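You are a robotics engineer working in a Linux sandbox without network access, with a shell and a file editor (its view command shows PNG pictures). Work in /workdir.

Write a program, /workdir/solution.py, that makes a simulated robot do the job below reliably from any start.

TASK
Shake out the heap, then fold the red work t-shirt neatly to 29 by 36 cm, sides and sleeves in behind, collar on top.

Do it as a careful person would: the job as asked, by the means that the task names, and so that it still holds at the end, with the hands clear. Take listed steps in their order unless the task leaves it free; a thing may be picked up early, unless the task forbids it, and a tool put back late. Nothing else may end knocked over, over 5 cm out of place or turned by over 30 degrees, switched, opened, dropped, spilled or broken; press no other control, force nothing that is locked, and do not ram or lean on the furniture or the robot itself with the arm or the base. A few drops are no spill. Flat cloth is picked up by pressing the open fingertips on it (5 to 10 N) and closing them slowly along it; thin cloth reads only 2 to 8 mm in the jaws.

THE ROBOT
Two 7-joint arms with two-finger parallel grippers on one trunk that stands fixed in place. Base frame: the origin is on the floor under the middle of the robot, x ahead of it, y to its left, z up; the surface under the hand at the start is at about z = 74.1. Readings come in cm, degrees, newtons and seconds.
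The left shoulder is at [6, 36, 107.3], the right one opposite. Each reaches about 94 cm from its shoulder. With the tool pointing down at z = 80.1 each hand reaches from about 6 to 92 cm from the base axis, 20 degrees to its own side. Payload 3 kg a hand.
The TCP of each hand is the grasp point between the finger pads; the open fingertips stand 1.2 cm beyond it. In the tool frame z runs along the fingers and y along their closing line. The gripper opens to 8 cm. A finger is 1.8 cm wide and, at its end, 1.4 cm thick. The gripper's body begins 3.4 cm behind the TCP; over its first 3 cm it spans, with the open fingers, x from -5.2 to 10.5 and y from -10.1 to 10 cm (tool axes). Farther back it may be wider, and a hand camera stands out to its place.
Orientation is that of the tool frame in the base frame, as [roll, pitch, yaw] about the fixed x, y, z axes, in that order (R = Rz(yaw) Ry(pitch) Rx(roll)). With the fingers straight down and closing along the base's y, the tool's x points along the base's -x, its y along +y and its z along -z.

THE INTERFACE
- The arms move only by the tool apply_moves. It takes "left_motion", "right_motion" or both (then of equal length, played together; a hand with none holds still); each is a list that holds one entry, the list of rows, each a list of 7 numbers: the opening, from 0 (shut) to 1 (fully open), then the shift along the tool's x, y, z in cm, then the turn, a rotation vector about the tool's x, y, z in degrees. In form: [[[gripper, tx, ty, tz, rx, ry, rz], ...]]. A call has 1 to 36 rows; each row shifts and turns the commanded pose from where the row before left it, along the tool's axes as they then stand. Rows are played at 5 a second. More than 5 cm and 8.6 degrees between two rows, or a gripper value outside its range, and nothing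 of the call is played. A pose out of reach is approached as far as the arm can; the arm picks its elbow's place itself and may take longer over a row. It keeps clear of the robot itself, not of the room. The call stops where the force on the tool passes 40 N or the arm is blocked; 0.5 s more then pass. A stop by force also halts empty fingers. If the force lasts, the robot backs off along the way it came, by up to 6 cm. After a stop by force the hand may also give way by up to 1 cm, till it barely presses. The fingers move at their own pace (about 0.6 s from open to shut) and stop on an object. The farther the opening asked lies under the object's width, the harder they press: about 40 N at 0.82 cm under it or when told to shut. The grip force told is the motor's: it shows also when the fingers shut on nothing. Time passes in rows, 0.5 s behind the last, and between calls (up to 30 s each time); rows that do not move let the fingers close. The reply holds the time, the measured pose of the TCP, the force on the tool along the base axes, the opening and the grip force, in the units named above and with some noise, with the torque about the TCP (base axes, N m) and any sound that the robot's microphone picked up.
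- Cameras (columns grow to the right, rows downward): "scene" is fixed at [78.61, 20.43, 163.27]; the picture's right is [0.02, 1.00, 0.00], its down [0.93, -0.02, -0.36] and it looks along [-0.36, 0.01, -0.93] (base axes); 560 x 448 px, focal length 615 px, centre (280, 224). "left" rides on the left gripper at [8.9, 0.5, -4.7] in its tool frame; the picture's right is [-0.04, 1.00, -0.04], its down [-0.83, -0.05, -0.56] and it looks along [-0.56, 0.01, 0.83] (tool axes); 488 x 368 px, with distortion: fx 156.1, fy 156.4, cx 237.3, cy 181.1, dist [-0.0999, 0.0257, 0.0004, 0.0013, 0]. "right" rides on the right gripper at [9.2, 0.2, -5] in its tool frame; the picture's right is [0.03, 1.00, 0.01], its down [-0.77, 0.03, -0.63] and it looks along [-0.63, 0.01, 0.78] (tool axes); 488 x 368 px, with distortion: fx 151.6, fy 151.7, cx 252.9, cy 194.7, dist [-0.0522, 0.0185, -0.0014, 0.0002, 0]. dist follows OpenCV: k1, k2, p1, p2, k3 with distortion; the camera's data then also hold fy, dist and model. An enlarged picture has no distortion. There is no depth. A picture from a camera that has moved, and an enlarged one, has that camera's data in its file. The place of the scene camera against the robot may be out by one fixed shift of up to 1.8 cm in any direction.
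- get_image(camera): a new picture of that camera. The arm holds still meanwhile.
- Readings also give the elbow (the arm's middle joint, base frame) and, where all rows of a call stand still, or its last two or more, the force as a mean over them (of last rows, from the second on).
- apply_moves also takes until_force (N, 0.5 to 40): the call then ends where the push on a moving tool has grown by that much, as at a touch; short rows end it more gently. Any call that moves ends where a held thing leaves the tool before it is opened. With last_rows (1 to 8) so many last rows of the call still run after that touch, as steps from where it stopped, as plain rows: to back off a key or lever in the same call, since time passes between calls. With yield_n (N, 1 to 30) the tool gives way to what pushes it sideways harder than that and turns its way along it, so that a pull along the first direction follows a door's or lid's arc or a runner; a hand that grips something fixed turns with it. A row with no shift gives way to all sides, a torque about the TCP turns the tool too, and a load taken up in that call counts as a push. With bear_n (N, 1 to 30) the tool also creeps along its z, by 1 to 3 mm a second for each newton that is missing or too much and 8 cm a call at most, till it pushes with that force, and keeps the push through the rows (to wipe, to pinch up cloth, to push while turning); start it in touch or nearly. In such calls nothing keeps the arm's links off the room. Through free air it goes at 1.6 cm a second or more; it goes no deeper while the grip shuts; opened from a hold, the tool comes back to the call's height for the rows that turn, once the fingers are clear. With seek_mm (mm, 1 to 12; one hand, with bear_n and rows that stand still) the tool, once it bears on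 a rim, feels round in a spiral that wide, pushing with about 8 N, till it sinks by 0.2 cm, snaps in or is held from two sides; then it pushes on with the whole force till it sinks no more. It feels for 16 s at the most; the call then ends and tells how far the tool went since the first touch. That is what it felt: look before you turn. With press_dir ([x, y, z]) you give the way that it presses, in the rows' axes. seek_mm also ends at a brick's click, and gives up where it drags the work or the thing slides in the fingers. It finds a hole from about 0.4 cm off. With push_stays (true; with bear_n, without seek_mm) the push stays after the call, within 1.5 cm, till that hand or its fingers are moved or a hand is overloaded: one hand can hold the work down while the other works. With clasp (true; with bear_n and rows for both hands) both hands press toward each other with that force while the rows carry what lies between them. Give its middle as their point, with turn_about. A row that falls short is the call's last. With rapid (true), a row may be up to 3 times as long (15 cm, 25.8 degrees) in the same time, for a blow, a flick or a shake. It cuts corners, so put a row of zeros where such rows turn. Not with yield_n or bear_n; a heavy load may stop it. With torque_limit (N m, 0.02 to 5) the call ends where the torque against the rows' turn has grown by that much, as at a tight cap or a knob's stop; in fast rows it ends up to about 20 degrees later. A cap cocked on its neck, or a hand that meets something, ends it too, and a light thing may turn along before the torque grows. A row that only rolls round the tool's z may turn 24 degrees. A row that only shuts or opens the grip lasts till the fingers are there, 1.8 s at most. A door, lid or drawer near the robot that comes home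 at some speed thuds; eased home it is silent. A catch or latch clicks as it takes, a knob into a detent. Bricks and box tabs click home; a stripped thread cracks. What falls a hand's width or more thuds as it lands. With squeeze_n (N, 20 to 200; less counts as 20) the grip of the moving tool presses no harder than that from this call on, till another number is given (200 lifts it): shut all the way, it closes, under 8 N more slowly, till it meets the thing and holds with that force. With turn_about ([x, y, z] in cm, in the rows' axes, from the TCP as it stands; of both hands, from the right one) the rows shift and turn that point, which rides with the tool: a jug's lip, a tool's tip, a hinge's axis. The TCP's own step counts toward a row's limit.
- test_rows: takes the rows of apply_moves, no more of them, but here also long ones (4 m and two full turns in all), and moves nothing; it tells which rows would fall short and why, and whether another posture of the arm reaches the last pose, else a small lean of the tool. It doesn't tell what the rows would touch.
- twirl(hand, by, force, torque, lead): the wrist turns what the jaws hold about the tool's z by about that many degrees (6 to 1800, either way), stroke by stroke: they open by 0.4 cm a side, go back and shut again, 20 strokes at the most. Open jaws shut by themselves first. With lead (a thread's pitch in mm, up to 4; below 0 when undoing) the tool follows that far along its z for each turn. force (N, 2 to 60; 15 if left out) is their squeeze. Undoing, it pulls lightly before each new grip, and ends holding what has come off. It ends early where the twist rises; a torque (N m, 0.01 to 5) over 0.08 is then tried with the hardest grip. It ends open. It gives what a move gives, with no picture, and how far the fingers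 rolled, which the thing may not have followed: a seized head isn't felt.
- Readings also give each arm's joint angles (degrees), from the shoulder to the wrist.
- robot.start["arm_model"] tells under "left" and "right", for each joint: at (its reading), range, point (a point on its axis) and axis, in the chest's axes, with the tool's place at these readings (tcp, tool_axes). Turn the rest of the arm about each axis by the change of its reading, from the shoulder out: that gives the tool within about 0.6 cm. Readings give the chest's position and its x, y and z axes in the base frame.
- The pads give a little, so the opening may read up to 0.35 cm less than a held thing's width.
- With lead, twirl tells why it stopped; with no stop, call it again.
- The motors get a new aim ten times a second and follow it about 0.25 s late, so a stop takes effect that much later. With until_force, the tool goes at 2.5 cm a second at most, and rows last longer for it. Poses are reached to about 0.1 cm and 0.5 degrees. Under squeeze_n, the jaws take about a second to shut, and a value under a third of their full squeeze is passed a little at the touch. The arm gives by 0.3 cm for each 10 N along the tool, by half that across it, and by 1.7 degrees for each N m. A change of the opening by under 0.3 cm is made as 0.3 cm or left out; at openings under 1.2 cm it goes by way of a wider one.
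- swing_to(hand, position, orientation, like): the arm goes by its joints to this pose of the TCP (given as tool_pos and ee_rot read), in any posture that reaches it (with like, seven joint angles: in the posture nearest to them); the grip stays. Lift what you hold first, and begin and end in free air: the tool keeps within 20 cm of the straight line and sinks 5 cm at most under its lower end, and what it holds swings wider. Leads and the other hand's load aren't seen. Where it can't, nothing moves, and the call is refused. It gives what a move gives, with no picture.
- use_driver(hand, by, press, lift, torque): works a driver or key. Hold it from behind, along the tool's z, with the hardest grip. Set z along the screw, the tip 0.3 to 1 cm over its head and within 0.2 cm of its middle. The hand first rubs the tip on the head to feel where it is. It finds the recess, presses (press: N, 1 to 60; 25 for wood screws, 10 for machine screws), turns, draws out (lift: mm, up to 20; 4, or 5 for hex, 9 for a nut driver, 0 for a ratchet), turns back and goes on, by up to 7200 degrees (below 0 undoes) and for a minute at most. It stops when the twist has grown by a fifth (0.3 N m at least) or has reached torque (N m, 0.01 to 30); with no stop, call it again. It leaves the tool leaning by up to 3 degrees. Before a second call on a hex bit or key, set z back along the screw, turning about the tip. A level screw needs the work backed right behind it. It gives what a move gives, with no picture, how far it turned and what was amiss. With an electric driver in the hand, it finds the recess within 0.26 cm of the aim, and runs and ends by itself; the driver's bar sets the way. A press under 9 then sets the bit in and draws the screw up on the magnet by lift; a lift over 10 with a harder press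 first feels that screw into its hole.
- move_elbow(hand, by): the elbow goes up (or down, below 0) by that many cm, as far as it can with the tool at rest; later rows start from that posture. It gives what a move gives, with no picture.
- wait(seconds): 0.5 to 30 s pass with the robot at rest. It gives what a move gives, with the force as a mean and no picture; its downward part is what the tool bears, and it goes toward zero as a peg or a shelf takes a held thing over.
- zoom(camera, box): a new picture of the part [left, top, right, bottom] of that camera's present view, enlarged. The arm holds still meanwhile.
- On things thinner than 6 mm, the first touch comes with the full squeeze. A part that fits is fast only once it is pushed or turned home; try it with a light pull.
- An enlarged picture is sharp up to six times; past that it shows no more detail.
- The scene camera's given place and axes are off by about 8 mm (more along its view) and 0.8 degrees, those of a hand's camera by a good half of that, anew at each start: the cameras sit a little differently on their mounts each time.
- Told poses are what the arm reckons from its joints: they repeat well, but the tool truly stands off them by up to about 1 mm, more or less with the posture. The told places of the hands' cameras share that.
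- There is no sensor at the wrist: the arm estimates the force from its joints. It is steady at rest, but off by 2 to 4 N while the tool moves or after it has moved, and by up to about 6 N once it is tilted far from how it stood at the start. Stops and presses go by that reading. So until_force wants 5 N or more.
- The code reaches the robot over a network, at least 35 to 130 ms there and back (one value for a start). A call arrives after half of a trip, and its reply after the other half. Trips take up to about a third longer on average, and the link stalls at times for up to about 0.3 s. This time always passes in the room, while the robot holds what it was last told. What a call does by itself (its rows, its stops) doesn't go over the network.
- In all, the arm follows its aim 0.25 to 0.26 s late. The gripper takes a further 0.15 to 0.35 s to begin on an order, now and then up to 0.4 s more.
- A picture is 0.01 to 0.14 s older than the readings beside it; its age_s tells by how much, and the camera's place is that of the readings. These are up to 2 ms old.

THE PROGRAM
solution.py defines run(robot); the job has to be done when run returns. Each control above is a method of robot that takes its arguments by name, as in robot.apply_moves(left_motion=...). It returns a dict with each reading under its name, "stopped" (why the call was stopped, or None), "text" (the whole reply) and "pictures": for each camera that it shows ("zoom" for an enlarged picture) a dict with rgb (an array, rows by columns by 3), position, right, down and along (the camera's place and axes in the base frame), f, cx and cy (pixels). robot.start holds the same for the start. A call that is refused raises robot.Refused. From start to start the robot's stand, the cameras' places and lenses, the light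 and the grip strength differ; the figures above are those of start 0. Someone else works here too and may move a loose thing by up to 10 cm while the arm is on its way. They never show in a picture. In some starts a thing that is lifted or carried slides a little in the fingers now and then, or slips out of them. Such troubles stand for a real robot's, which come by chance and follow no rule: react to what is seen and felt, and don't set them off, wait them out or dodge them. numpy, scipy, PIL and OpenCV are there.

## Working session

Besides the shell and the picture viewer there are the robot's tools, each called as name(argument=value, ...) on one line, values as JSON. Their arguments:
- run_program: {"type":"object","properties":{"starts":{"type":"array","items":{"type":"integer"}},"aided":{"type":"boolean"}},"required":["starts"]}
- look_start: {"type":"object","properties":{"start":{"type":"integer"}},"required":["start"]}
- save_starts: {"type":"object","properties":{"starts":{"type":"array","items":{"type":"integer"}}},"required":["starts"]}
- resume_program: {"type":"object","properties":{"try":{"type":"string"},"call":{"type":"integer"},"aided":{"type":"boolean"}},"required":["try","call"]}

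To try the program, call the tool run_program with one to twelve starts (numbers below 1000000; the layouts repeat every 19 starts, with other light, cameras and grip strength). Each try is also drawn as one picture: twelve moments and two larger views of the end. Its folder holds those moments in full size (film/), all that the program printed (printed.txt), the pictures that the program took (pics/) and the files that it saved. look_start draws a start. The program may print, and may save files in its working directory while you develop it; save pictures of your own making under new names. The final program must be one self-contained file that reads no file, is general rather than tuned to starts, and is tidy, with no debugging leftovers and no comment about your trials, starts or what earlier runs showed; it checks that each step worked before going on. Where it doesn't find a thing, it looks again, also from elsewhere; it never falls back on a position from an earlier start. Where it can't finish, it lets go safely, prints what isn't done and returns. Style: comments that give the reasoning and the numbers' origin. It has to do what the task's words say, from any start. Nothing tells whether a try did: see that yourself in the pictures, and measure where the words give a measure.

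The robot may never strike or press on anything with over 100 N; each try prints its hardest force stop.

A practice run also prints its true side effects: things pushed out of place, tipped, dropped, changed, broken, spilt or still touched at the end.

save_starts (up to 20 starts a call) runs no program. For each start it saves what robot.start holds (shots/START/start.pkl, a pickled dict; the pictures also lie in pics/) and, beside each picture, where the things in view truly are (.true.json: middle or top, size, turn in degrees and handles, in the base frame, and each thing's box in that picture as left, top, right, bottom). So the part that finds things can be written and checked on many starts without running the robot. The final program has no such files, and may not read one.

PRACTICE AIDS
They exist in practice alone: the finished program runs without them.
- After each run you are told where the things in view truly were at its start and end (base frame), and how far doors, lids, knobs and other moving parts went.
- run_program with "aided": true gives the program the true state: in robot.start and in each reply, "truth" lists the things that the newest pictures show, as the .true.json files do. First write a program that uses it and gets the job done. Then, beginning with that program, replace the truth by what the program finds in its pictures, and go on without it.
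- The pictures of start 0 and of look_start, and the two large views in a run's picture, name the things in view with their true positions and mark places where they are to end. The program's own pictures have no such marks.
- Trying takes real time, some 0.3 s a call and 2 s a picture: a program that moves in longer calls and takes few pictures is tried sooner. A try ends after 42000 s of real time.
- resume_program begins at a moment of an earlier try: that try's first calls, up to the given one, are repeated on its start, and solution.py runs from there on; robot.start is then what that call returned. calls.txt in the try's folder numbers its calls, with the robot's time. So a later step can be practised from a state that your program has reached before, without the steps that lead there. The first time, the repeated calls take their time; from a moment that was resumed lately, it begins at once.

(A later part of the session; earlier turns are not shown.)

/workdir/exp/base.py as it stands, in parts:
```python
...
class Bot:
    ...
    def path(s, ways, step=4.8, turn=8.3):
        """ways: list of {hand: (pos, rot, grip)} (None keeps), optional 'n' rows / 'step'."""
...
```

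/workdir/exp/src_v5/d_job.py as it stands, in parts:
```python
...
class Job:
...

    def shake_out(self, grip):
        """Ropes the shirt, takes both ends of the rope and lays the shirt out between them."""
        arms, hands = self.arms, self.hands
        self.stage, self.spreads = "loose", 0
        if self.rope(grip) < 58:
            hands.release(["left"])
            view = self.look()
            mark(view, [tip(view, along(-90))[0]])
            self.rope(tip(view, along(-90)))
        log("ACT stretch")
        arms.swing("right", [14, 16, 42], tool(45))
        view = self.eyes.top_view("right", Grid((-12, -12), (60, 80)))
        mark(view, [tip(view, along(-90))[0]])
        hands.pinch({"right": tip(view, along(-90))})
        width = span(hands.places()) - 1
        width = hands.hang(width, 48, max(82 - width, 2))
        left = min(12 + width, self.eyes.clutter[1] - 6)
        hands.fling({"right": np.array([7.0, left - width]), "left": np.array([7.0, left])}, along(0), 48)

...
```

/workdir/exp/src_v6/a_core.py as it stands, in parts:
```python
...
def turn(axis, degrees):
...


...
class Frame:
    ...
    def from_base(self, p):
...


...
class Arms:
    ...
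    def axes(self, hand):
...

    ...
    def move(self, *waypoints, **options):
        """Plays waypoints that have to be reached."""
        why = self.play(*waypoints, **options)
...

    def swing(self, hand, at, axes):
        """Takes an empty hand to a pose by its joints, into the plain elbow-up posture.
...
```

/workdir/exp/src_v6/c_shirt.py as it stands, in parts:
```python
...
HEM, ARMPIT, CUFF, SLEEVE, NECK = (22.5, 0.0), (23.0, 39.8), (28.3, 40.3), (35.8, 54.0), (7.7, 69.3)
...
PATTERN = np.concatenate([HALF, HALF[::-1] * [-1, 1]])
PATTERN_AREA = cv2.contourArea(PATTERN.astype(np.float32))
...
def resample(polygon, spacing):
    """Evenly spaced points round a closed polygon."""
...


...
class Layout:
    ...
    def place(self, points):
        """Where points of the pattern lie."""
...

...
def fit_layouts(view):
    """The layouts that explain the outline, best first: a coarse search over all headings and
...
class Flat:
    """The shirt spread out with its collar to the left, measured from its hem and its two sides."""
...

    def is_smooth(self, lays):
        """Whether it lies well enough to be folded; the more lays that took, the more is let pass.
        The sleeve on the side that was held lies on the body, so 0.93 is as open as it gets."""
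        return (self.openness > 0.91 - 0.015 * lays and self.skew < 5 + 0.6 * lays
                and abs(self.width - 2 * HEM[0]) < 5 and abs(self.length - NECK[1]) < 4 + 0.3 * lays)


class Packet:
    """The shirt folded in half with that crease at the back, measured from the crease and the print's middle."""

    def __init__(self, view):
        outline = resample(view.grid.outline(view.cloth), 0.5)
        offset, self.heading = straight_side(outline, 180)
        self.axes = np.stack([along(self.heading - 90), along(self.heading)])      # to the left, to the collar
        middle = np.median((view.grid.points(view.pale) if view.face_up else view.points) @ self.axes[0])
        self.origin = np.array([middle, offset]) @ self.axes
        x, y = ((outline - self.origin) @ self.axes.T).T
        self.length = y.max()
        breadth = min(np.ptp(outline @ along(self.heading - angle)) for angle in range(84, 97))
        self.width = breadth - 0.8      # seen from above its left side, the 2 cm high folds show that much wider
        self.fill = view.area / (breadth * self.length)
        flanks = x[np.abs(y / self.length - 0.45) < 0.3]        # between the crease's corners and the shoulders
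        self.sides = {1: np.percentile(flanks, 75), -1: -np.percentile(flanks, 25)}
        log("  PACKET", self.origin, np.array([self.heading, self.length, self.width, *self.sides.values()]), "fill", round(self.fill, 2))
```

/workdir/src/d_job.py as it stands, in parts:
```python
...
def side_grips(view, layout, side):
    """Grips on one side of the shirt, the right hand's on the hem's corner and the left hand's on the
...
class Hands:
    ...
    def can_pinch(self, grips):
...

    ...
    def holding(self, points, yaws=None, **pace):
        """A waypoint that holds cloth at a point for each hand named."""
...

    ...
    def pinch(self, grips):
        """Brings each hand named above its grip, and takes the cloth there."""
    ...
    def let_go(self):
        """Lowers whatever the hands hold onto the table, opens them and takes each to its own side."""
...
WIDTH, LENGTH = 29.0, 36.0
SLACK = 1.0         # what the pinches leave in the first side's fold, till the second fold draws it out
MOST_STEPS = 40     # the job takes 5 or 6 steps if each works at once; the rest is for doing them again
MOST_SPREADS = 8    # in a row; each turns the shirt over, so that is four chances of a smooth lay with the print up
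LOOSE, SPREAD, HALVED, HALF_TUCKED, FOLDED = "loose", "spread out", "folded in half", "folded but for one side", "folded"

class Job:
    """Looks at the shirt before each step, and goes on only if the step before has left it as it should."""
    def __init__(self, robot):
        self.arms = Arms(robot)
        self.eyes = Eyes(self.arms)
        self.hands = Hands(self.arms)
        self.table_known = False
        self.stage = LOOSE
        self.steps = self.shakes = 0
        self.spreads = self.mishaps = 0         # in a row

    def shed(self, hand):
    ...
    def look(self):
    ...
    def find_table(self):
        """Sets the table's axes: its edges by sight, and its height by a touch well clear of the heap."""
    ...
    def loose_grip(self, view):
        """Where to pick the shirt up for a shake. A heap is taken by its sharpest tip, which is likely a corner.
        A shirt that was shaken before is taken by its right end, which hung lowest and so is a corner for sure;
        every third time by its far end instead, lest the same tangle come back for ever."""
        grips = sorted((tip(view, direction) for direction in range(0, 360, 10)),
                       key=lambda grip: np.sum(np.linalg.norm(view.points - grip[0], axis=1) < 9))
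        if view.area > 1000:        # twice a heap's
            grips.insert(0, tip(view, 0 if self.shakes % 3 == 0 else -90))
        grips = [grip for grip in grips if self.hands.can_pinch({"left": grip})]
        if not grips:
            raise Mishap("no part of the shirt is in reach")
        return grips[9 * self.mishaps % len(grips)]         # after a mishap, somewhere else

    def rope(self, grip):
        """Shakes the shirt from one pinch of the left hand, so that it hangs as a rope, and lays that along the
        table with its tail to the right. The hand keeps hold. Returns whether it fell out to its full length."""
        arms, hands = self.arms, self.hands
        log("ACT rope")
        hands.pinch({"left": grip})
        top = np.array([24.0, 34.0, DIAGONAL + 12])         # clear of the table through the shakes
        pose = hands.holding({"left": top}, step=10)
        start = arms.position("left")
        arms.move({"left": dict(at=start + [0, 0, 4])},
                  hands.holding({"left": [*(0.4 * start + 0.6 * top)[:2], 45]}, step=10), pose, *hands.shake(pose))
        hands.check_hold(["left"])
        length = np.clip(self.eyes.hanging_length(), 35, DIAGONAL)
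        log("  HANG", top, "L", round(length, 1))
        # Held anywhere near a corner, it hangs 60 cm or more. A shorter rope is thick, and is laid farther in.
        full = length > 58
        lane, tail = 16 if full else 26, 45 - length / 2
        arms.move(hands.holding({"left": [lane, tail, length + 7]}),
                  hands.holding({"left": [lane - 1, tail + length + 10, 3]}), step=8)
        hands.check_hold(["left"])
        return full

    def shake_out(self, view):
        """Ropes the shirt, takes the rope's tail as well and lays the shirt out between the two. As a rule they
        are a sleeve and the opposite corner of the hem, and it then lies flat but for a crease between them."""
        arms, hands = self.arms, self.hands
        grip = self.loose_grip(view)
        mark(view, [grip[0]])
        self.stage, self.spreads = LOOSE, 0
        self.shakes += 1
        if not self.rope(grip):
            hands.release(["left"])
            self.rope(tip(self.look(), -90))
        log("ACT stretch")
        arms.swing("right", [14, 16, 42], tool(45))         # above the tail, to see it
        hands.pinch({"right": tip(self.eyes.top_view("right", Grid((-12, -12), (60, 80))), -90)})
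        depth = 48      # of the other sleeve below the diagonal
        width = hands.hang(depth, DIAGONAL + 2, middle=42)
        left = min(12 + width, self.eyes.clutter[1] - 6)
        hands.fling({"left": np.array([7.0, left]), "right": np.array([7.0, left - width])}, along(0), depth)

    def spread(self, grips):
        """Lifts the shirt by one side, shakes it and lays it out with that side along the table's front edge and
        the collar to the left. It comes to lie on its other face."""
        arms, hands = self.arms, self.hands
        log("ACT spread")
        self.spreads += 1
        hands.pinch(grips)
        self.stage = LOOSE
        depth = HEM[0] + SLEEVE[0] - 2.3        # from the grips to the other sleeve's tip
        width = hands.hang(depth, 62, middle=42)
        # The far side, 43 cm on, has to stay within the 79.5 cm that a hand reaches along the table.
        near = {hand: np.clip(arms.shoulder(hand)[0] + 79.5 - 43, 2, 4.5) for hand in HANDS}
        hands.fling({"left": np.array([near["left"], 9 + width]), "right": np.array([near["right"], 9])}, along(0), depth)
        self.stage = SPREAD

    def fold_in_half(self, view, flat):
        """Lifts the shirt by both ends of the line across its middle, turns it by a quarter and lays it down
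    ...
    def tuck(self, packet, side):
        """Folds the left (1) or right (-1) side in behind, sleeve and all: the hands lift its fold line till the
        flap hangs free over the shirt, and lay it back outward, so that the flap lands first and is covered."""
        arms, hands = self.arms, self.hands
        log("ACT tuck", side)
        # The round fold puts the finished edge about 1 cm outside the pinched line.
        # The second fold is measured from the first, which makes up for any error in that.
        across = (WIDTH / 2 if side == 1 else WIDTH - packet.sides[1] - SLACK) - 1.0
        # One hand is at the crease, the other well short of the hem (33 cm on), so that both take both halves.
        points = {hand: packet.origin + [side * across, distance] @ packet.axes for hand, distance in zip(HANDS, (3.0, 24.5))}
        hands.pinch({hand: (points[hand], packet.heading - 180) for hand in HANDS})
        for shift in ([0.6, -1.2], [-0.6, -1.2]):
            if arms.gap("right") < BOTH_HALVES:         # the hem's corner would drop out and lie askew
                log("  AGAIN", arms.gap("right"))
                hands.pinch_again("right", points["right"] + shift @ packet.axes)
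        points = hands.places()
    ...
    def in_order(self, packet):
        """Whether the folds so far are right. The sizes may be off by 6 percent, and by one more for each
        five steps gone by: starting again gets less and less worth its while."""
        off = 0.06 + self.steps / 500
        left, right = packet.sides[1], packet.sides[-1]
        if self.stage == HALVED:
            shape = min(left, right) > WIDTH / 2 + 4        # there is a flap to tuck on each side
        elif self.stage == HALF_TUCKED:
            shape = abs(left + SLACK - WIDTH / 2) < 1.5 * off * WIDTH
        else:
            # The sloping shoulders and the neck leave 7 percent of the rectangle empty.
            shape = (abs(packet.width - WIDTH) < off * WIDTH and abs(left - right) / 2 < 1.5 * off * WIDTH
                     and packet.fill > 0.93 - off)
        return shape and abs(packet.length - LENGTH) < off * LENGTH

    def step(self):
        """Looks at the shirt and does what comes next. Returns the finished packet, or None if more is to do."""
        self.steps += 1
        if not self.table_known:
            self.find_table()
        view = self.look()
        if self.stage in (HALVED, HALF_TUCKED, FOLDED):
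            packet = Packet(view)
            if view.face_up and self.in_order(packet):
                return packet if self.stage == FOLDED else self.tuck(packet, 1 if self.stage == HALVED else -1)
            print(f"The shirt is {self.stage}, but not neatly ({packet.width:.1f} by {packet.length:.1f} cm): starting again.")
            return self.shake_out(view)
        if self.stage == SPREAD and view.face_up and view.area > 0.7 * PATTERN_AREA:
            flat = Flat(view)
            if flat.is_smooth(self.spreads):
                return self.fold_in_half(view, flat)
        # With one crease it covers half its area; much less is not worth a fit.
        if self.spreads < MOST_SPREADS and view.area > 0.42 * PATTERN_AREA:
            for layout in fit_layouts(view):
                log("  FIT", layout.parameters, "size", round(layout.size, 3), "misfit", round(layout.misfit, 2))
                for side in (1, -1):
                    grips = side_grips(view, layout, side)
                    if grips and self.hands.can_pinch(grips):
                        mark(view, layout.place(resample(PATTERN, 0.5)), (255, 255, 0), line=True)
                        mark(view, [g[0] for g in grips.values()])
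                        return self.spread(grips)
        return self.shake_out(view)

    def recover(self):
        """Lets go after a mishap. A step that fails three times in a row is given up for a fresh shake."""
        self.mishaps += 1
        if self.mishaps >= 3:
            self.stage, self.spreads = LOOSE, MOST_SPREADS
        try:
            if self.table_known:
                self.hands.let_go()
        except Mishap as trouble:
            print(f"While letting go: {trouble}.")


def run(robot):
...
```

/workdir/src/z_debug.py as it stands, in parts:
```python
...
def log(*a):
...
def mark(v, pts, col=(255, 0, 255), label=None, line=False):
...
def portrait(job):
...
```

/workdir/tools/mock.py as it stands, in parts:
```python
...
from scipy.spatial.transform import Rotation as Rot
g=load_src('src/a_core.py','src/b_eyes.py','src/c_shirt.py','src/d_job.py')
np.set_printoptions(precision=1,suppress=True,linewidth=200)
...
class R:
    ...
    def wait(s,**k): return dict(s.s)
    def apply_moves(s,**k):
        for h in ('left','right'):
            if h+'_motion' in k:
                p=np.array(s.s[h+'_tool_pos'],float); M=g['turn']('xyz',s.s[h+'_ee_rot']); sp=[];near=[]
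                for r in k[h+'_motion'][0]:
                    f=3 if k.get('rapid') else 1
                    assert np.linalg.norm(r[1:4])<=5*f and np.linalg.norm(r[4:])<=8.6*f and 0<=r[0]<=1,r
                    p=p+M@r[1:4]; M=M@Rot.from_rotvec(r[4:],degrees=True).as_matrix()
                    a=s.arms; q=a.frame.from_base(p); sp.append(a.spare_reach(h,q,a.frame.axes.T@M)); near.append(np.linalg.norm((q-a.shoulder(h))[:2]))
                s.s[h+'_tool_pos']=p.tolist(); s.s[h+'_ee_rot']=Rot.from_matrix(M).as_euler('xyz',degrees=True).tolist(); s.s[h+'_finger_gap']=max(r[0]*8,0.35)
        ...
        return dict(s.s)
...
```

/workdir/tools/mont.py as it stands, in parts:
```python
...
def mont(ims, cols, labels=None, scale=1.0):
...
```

View /workdir/view/a.png

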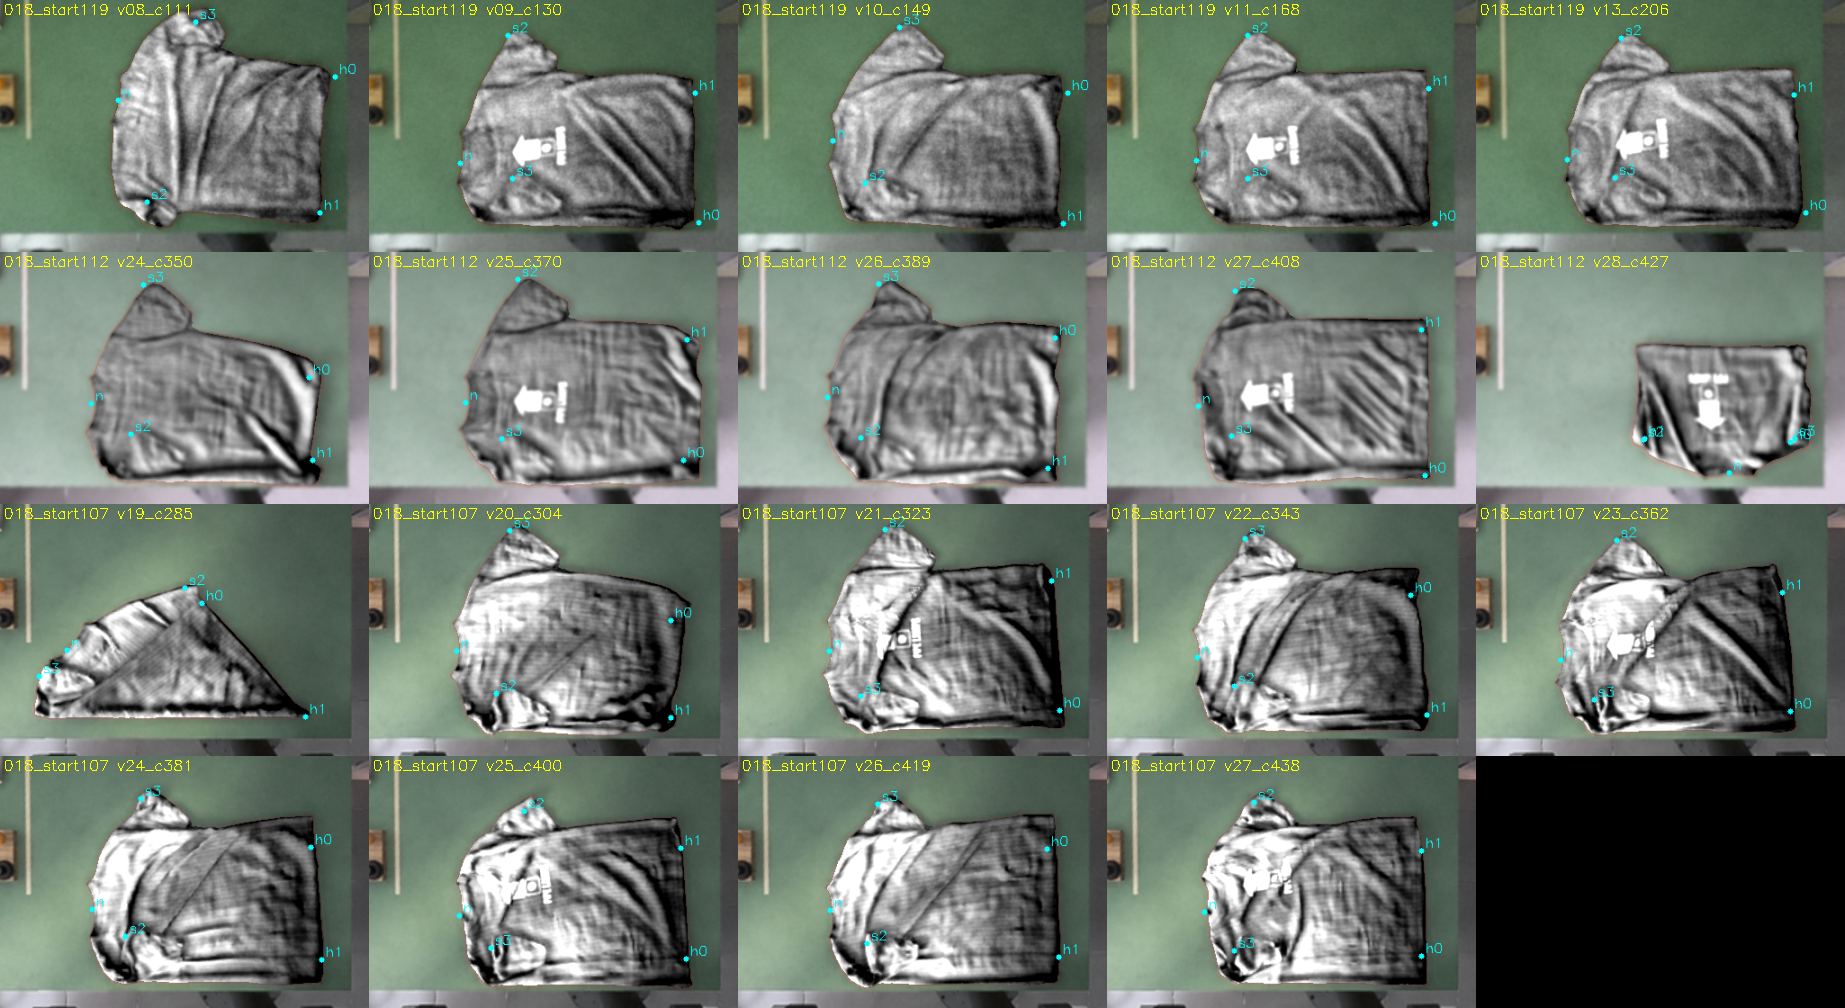

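```bash
cd /workdir && for s in 107 2 106 119 9; do echo "=== $s"; grep -vE "^      T |LAY|TEXT" runs/018_start$s/log.txt | grep -B13 -E "^MISHAP (stopped|the)" | sed -E 's/ q \[.*//; s/real=[0-9]+//; s/; the commanded.*//; s/apply_moves //; s/: the force on the tool changed.*//' | cut -c1-130; done
```

```text
=== 107
      r [5.6, 40.4, 10.2] F [-1.4, -1.7, 1.4] gap 4.99
[213] step/fold_in_half/pinch/gather/play [2, 2] {} t=536.4  
      l [46.7, 42.2, 2.2] F [1.0, -0.3, 0.9] gap 4.99
      r [5.6, 40.3, 2.1] F [0.3, -0.2, -0.6] gap 4.99
[214] step/fold_in_half/pinch/gather/play [3, 3] {'until_force': 9} t=537.6  
      l [46.8, 42.2, 1.5] F [-0.6, 0.1, 5.2] gap 4.99
      r [5.7, 40.4, 1.5] F [-0.1, -1.3, 4.8] gap 4.99
[215] step/fold_in_half/pinch/gather/play [3, 3] {} t=545.0  
      l [46.8, 42.2, 1.5] F [0.2, 0.1, 4.9] gap 0.87
      r [5.7, 40.4, 1.5] F [0.7, -0.2, 4.9] gap 0.9
[216] fold_in_half/hang/play [12, 12] {'rapid': True} t=547.2  STOP stopped in row 8 (right hand): the held thing left the tool
      l [28.3, 47.7, 23.7] F [1.4, 0.6, 0.9] gap 0.37
      r [17.7, 18.2, 23.8] F [-1.6, 1.0, 0.5] gap 0.0
MISHAP stopped in row 8 (right hand): the held thing left the tool
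--
[508] pinch/gather/play [3] {} t=1295.0  
      r [4.4, 24.6, 10.2] F [-2.3, -0.7, 0.6] gap 4.99
[509] step/shake_out/pinch/gather/play [2] {} t=1296.0  
      r [4.5, 24.6, 2.1] F [-1.7, -1.3, 0.2] gap 4.99
[510] step/shake_out/pinch/gather/play [3] {'until_force': 9} t=1297.7  STOP stopped in row 3 (right hand)
      r [4.5, 24.6, 1.5] F [-1.1, -2.2, 3.7] gap 4.99
[511] step/shake_out/pinch/gather/play [1] {} t=1298.5  
      r [4.5, 24.7, 1.4] F [-1.0, -3.3, 8.0] gap 4.99
[512] step/shake_out/pinch/gather/play [3] {} t=1305.5  
      r [4.4, 24.8, 1.4] F [-2.2, 0.4, 7.7] gap 0.87
[513] shake_out/hang/play [10, 10] {'rapid': True} t=1307.1  STOP stopped in row 5 (right hand): the held thing left the tool
      l [19.1, 81.9, 20.7] F [0.8, -0.1, 1.1] gap 0.53
      r [15.0, 15.2, 20.3] F [-0.9, -1.1, -0.2] gap 0.0
MISHAP stopped in row 5 (right hand): the held thing left the tool
=== 2
      r [4.6, 38.4, 10.2] F [-0.7, -0.1, 0.8] gap 4.98
[427] step/fold_in_half/pinch/gather/play [2, 2] {} t=1044.3  
      l [44.2, 38.4, 2.1] F [-1.9, 2.2, 1.1] gap 5.02
      r [4.6, 38.4, 2.1] F [1.4, 0.1, 1.2] gap 4.98
[428] step/fold_in_half/pinch/gather/play [3, 3] {'until_force': 9} t=1045.4  
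      l [44.2, 38.4, 1.5] F [-2.5, 1.8, 6.4] gap 5.02
      r [4.6, 38.4, 1.5] F [-1.2, -1.8, 5.3] gap 4.98
[429] step/fold_in_half/pinch/gather/play [3, 3] {} t=1053.0  
      l [44.2, 38.4, 1.5] F [-2.3, 1.7, 6.5] gap 0.84
      r [4.6, 38.5, 1.5] F [0.4, 0.5, 5.0] gap 0.49
[430] fold_in_half/hang/play [12, 12] {'rapid': True} t=1055.9  STOP stopped in row 10 (left hand): the held thing left the tool
      l [22.0, 48.8, 35.2] F [-3.2, 1.3, 1.2] gap 0.0
      r [21.9, 11.2, 35.3] F [0.0, 0.0, 1.3] gap 0.42
MISHAP stopped in row 10 (left hand): the held thing left the tool
=== 106
[132] swing_to step/shake_out/rope/pinch/swing [] {'hand': 'left'} t=342.0  
      l [19.1, 69.3, 22.1] F [-1.3, -0.2, 0.6] gap 7.99
[133] pinch/gather/play [3] {} t=343.3  
      l [19.1, 69.3, 10.2] F [-2.5, 1.0, 0.9] gap 5.0
[134] shake_out/rope/pinch/gather/play [2] {} t=344.4  
      l [19.1, 69.3, 2.1] F [-1.3, 0.8, 1.6] gap 5.0
[135] shake_out/rope/pinch/gather/play [3] {'until_force': 9} t=345.6  
      l [19.1, 69.3, 1.3] F [-0.3, 0.0, 2.2] gap 5.0
  BARE ['left']
[136] shake_out/rope/pinch/gather/play [1] {} t=346.3  
      l [19.1, 69.3, 1.4] F [-0.1, -0.2, 1.4] gap 5.0
[137] shake_out/rope/pinch/gather/play [3] {} t=349.1  
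      l [19.1, 69.3, 1.4] F [-0.3, -0.1, 2.6] gap 0.0
MISHAP the left hand holds no cloth
=== 119
      r [37.6, 11.7, 2.1] F [-0.5, -1.0, -0.5] gap 4.99
[364] step/spread/pinch/gather/play [3, 3] {'until_force': 9} t=931.4  
      l [50.3, 58.2, 1.5] F [0.4, -1.3, 5.9] gap 4.99
      r [37.6, 11.8, 1.6] F [-0.5, -0.2, 6.5] gap 5.02
[365] step/spread/pinch/gather/play [3, 3] {} t=939.2  
      l [50.3, 58.2, 1.5] F [0.5, -1.7, 6.5] gap 0.36
      r [37.5, 11.8, 1.6] F [-0.1, -0.5, 7.2] gap 0.86
[366] spread/hang/play [12, 12] {'rapid': True} t=942.4  
      l [22.0, 65.0, 70.0] F [2.1, -1.2, -0.4] gap 0.36
      r [22.0, 19.0, 70.1] F [-0.3, -1.4, 0.4] gap 0.73
[367] step/spread/hang/play [16, 16] {'until_force': 6} t=944.9  STOP stopped in row 11 (right hand): the held thing left the tool
      l [22.0, 70.0, 69.9] F [1.7, -2.5, -2.1] gap 0.34
      r [22.1, 13.9, 70.0] F [0.1, -1.4, 1.9] gap 0.0
MISHAP the right hand holds no cloth
=== 9
      r [39.7, 8.4, 2.1] F [-0.7, 0.8, 0.8] gap 4.99
[101] step/spread/pinch/gather/play [3, 3] {'until_force': 9} t=266.7  
      l [46.8, 54.5, 1.5] F [-1.0, 3.2, 3.8] gap 4.99
      r [39.8, 8.4, 1.6] F [-2.2, 0.6, 7.6] gap 5.02
[102] step/spread/pinch/gather/play [3, 3] {} t=274.4  
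      l [46.8, 54.5, 1.5] F [-1.6, 1.7, 3.2] gap 0.35
      r [39.8, 8.5, 1.6] F [-1.4, 1.7, 9.5] gap 0.8
[103] spread/hang/play [12, 12] {'rapid': True} t=277.4  
      l [22.0, 64.2, 70.1] F [-1.1, 1.6, -1.3] gap 0.35
      r [22.0, 19.7, 70.1] F [1.1, 2.9, -1.8] gap 0.7
[104] step/spread/hang/play [18, 18] {'until_force': 6} t=279.5  STOP stopped in row 7 (left hand)
      l [22.0, 66.8, 70.0] F [-1.1, 2.6, -1.0] gap 0.32
      r [22.0, 17.2, 70.0] F [0.6, 1.0, -0.3] gap 0.0
MISHAP the right hand holds no cloth
```

```bash
cd /workdir && python - <<'EOF'
import cv2,glob,sys
sys.path.insert(0,'tools')
from mont import mont
fs=sorted(glob.glob('runs/018_*/portrait.jpg'))
cv2.imwrite('view/a.png',mont([cv2.imread(f)[130:370,100:420] for f in fs],4,[f[5:18] for f in fs],1.4))
EOF
python -c "
import cv2; print(cv2.imread('runs/018_start9/film.png').shape)"
```

```text
(1000, 1280, 3)
```

View /workdir/view/a.png

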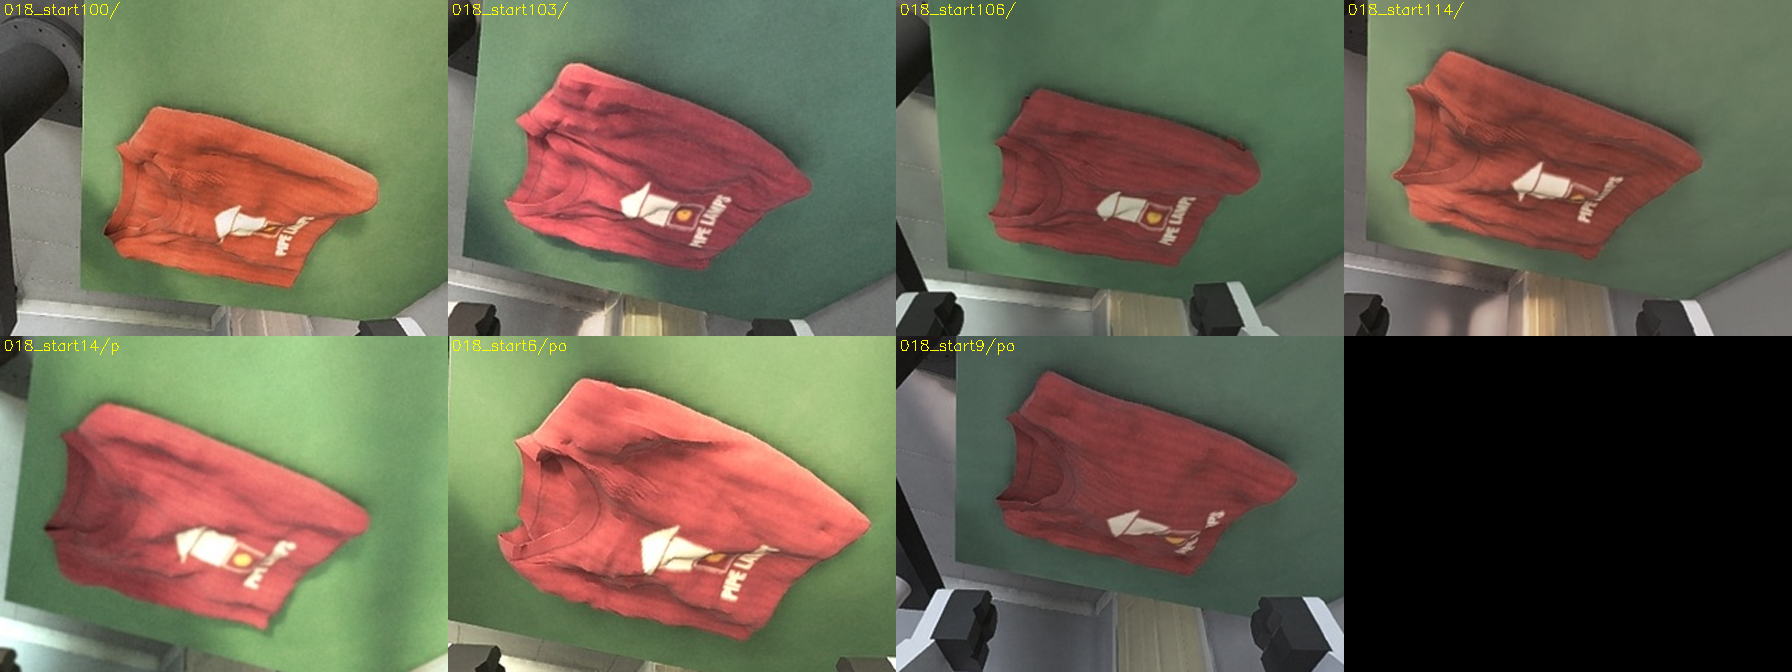

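View /workdir/runs/018_start9/film.png

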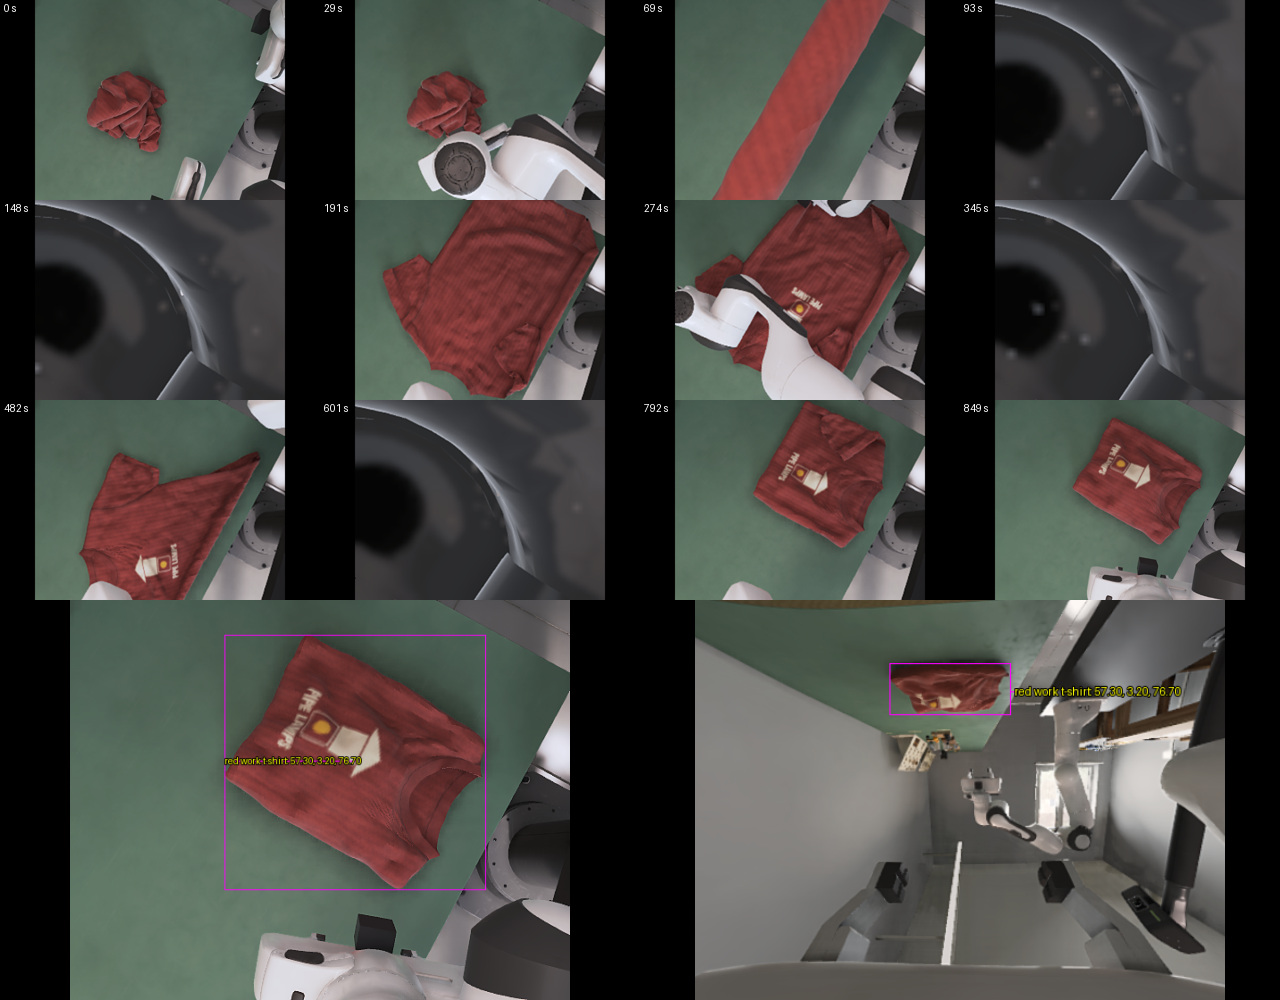

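```bash
cd /workdir && mkdir -p exp/src_v7 && cp src/*.py exp/src_v7/ && python - <<'EOF'
def sub(path, old, new):
    s=open(path).read(); assert s.count(old)==1,(path,old,s.count(old)); open(path,'w').write(s.replace(old,new))
def between(path, a, b, new):
    s=open(path).read(); i=s.index(a); j=s.index(b,i) if b else len(s); open(path,'w').write(s[:i]+new+s[j:])
J='src/d_job.py'; C='src/c_shirt.py'
between(C,'    def is_smooth(self, lays):','\n\nclass Packet','''    def is_smooth(self, off):
        """Whether it lies well enough to be folded, if its measures may be off by that share.
        The sleeve on the side that was held lies on the body, so 0.95 is about as open as it gets."""
        return (self.openness > 0.95 - off and self.skew < 90 * off
                and abs(self.width - 2 * HEM[0]) < off * NECK[1] and abs(self.length - NECK[1]) < off * NECK[1])
''')
between(J,'SLACK = 1.0','LOOSE, SPREAD','''SLACK = 0.6         # what the pinches leave in the first side's fold, till the second fold draws it out
MOST_STEPS = 60     # the job takes 6 or 7 steps if each works at once; the rest is for doing them again
''')
sub(J,'''        self.steps = self.shakes = 0
        self.spreads = self.mishaps = 0         # in a row
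''','''        self.steps = 0
        self.shakes = self.spreads = self.mishaps = 0       # in a row

    @property
    def off(self):
        """By what share a measure may be off: 6 percent, and one more for each ten steps gone by,
        since starting again gets less and less worth its while."""
        return 0.06 + self.steps / 1000
''')
sub(J,'''        every third time by its far end instead, lest the same tangle come back for ever."""''','''        every fourth time in a row by its far end instead, lest the same tangle come back for ever."""''')
sub(J,'0 if self.shakes % 3 == 0 else -90','0 if self.shakes % 4 == 3 else -90')
sub(J,'''        lane, tail = 16 if full else 26, 45 - length / 2
        arms.move(hands.holding({"left": [lane, tail, length + 7]}),
                  hands.holding({"left": [lane - 1, tail + length + 10, 3]}), step=8)
''','''        lane, tail = 16 if full else 26, 20
        # Slowly to 20 cm from the table's right edge: should it slip there, it still falls on the table.
        # Then down to the left, and 10 cm farther than it is long, which draws the tail out straight.
        arms.move(hands.holding({"left": [lane + 2, tail, length + 5]}, step=4),
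                  hands.holding({"left": [lane - 1, tail + length + 8, 3]}, step=8))
'''.replace('10 cm farther','8 cm farther'))
between(J,'    def shake_out(self, view):','        if not self.rope(grip):','''    def shake_out(self, grip):
        """Ropes the shirt, takes the rope's tail as well and lays the shirt out between the two. As a rule they
        are a sleeve and the opposite corner of the hem, and it then lies flat but for a crease between them."""
        arms, hands = self.arms, self.hands
        self.stage, self.shakes, self.spreads = LOOSE, self.shakes + 1, 0
''')
sub(J,'''        self.spreads += 1
        hands.pinch(grips)
        self.stage = LOOSE
''','''        hands.pinch(grips)
        self.stage, self.shakes, self.spreads = LOOSE, 0, self.spreads + 1
''')
sub(J,'about 1 cm outside the pinched line','about 1.3 cm outside the pinched line')
sub(J,'- SLACK) - 1.0','- SLACK) - 1.3')
between(J,'        """Whether the folds so far are right.','        if self.stage == HALVED:','''        """Whether the folds so far are right."""
        off, left, right = self.off, packet.sides[1], packet.sides[-1]
''')
sub(J,'''    def rope(self, grip):''','''    def side(self, view):
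        """Grips for both hands on one side of the shirt, or None if no side lies open and in reach."""
        if view.area < 0.42 * PATTERN_AREA:         # with a single crease it covers about half its area
            return None
        for layout in fit_layouts(view):
            log("  FIT", layout.parameters, "size", round(layout.size, 3), "misfit", round(layout.misfit, 2))
            for side in (1, -1):
                grips = side_grips(view, layout, side)
                if grips and self.hands.can_pinch(grips):
                    mark(view, layout.place(resample(PATTERN, 0.5)), (255, 255, 0), line=True)
                    mark(view, [g[0] for g in grips.values()])
                    return grips
        return None

    def rope(self, grip):''')
between(J,'    def step(self):',None,'''    def step(self):
        """Looks at the shirt and does what comes next. Returns the finished packet, or None if more is to do."""
        self.steps += 1
        if not self.table_known:
            self.find_table()
        view = self.look()
        if self.mishaps >= 3:       # a step that keeps failing is given up for a fresh shake
            return self.shake_out(self.loose_grip(view))
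        if self.stage in (HALVED, HALF_TUCKED, FOLDED):
            packet = Packet(view)
            if view.face_up and self.in_order(packet):
                return packet if self.stage == FOLDED else self.tuck(packet, 1 if self.stage == HALVED else -1)
            print(f"The shirt is {self.stage}, but not neatly ({packet.width:.1f} by {packet.length:.1f} cm): starting again.")
            return self.shake_out(self.loose_grip(view))
        if self.stage == SPREAD and view.face_up and view.area > 0.7 * PATTERN_AREA:
            flat = Flat(view)
            if flat.is_smooth(self.off):
                return self.fold_in_half(view, flat)
        grips = self.side(view)
        if grips is None:
            return self.shake_out(self.loose_grip(view))
        # If a second or third lay is still not smooth, the body is twisted, and holding it by the hem keeps it so.
        # From the shoulder alone it falls straight.
        if self.spreads >= (2 if view.face_up else 3):
            return self.shake_out(grips["left"])
        return self.spread(grips)

    def recover(self):
        """Lets go after a mishap."""
        self.mishaps += 1
        try:
            self.hands.let_go()
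        except Mishap as trouble:
            print(f"While letting go: {trouble}.")

    def stand_clear(self):
        """Takes the left hand from above the shirt to its own side, where it was at the start."""
        start, frame = self.arms.robot.start, self.arms.frame
        try:
            self.arms.swing("left", frame.from_base(start["left_tool_pos"]), frame.axes.T @ turn("xyz", start["left_ee_rot"]))
        except Mishap as trouble:
            print(f"While standing clear: {trouble}.")


def run(robot):
    job, packet = Job(robot), None
    while not packet and job.steps < MOST_STEPS and job.mishaps < 8:
        try:
            packet = job.step()
            job.mishaps = 0
        except Mishap as trouble:
            log("MISHAP", trouble)
            print(f"Letting go and looking again: {trouble}.")
            job.recover()
    portrait(job)
    job.stand_clear()
    if packet:
        print(f"The shirt is folded, collar on top, to {packet.width:.1f} by {packet.length:.1f} cm.")
    else:
        print(f"Not done: the shirt is not neatly folded to {WIDTH:.0f} by {LENGTH:.0f} cm. It is left {job.stage}.")
''')
EOF
python - <<'EOF'
import pickle
for s in list(range(19)):
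    d=pickle.load(open(f'/workdir/shots/{s}/start.pkl','rb')); print(s,d['left_tool_pos'],d['right_tool_pos'],[round(x) for x in d['pictures']['scene']['position']])
EOF
cd /workdir; python tools/mont.py view/a.png 3 0.9 runs/018_start{100,102,103,106,2,6}/v02*.jpg; grep -h TABLE runs/018_*/log.txt
```

```text
0 [44.85, 45.44, 105.7] [40.95, -3.23, 107.83] [79, 20, 163]
1 [36.12, 36.92, 104.0] [60.44, 1.17, 101.52] [63, 10, 159]
2 [43.4, 41.31, 102.19] [40.61, -6.0, 110.29] [43, 18, 167]
3 [47.5, 33.58, 109.73] [40.71, -5.3, 110.13] [75, 14, 160]
4 [40.41, 31.9, 102.2] [65.96, -15.42, 111.2] [38, 17, 167]
5 [40.85, 43.97, 109.92] [48.53, 0.97, 101.86] [76, 24, 159]
6 [42.66, 43.76, 102.92] [51.36, 2.25, 106.83] [71, 19, 158]
7 [37.68, 46.5, 104.65] [62.72, 1.42, 103.18] [54, 28, 165]
8 [41.84, 39.13, 104.72] [48.38, -3.82, 103.73] [73, 8, 160]
9 [48.47, 31.76, 106.73] [40.58, -6.12, 106.15] [55, 18, 163]
10 [38.19, 45.33, 106.7] [40.82, 4.27, 108.5] [48, 30, 162]
11 [40.97, 41.86, 109.6] [58.89, -1.97, 103.04] [77, 15, 162]
12 [44.19, 38.08, 106.05] [40.72, -5.25, 106.83] [73, 8, 162]
13 [40.68, 55.93, 100.32] [56.64, 11.28, 104.37] [69, 48, 157]
14 [52.3, 44.33, 111.78] [40.9, -3.85, 108.99] [77, 27, 161]
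15 [39.59, 50.23, 109.05] [58.77, 10.24, 103.35] [54, 44, 161]
16 [43.95, 52.7, 104.34] [47.91, 7.66, 105.93] [33, 26, 161]
17 [42.45, 39.14, 111.09] [67.05, -12.21, 106.4] [81, 2, 165]
18 [37.56, 55.65, 103.32] [59.45, 11.35, 101.36] [37, 31, 164]
TABLE [31.01, -14.62, 74.84] 4.5 80.0 [29.6 95.6]
TABLE [32.82, -15.36, 74.13] 3.0000000000000004 78.0 [28.4 94. ]
TABLE [28.36, -17.44, 73.91] -2.5 78.5 [29.3 94.1]
TABLE [27.39, -18.03, 73.96] -7.0 78.5 [29.5 94.2]
TABLE [27.29, -19.85, 73.18] -9.999999999999998 77.25 [28.7 92.7]
TABLE [26.05, -23.36, 74.58] -7.499999999999999 78.0 [27.6 89.8]
TABLE [29.56, -20.48, 74.13] -4.0 78.25 [29.9 94.4]
TABLE [32.29, -12.72, 74.88] 4.0 77.75 [28.3 93.6]
TABLE [28.76, -20.99, 73.69] -6.5 78.0 [28.9 93.9]
TABLE [29.98, -18.3, 73.89] -9.0 77.5 [28.5 92.9]
TABLE [29.36, -20.97, 73.19] -4.5 77.5 [28.6 93. ]
TABLE [25.15, -22.11, 74.82] -10.999999999999998 78.75 [28.8 94.7]
```

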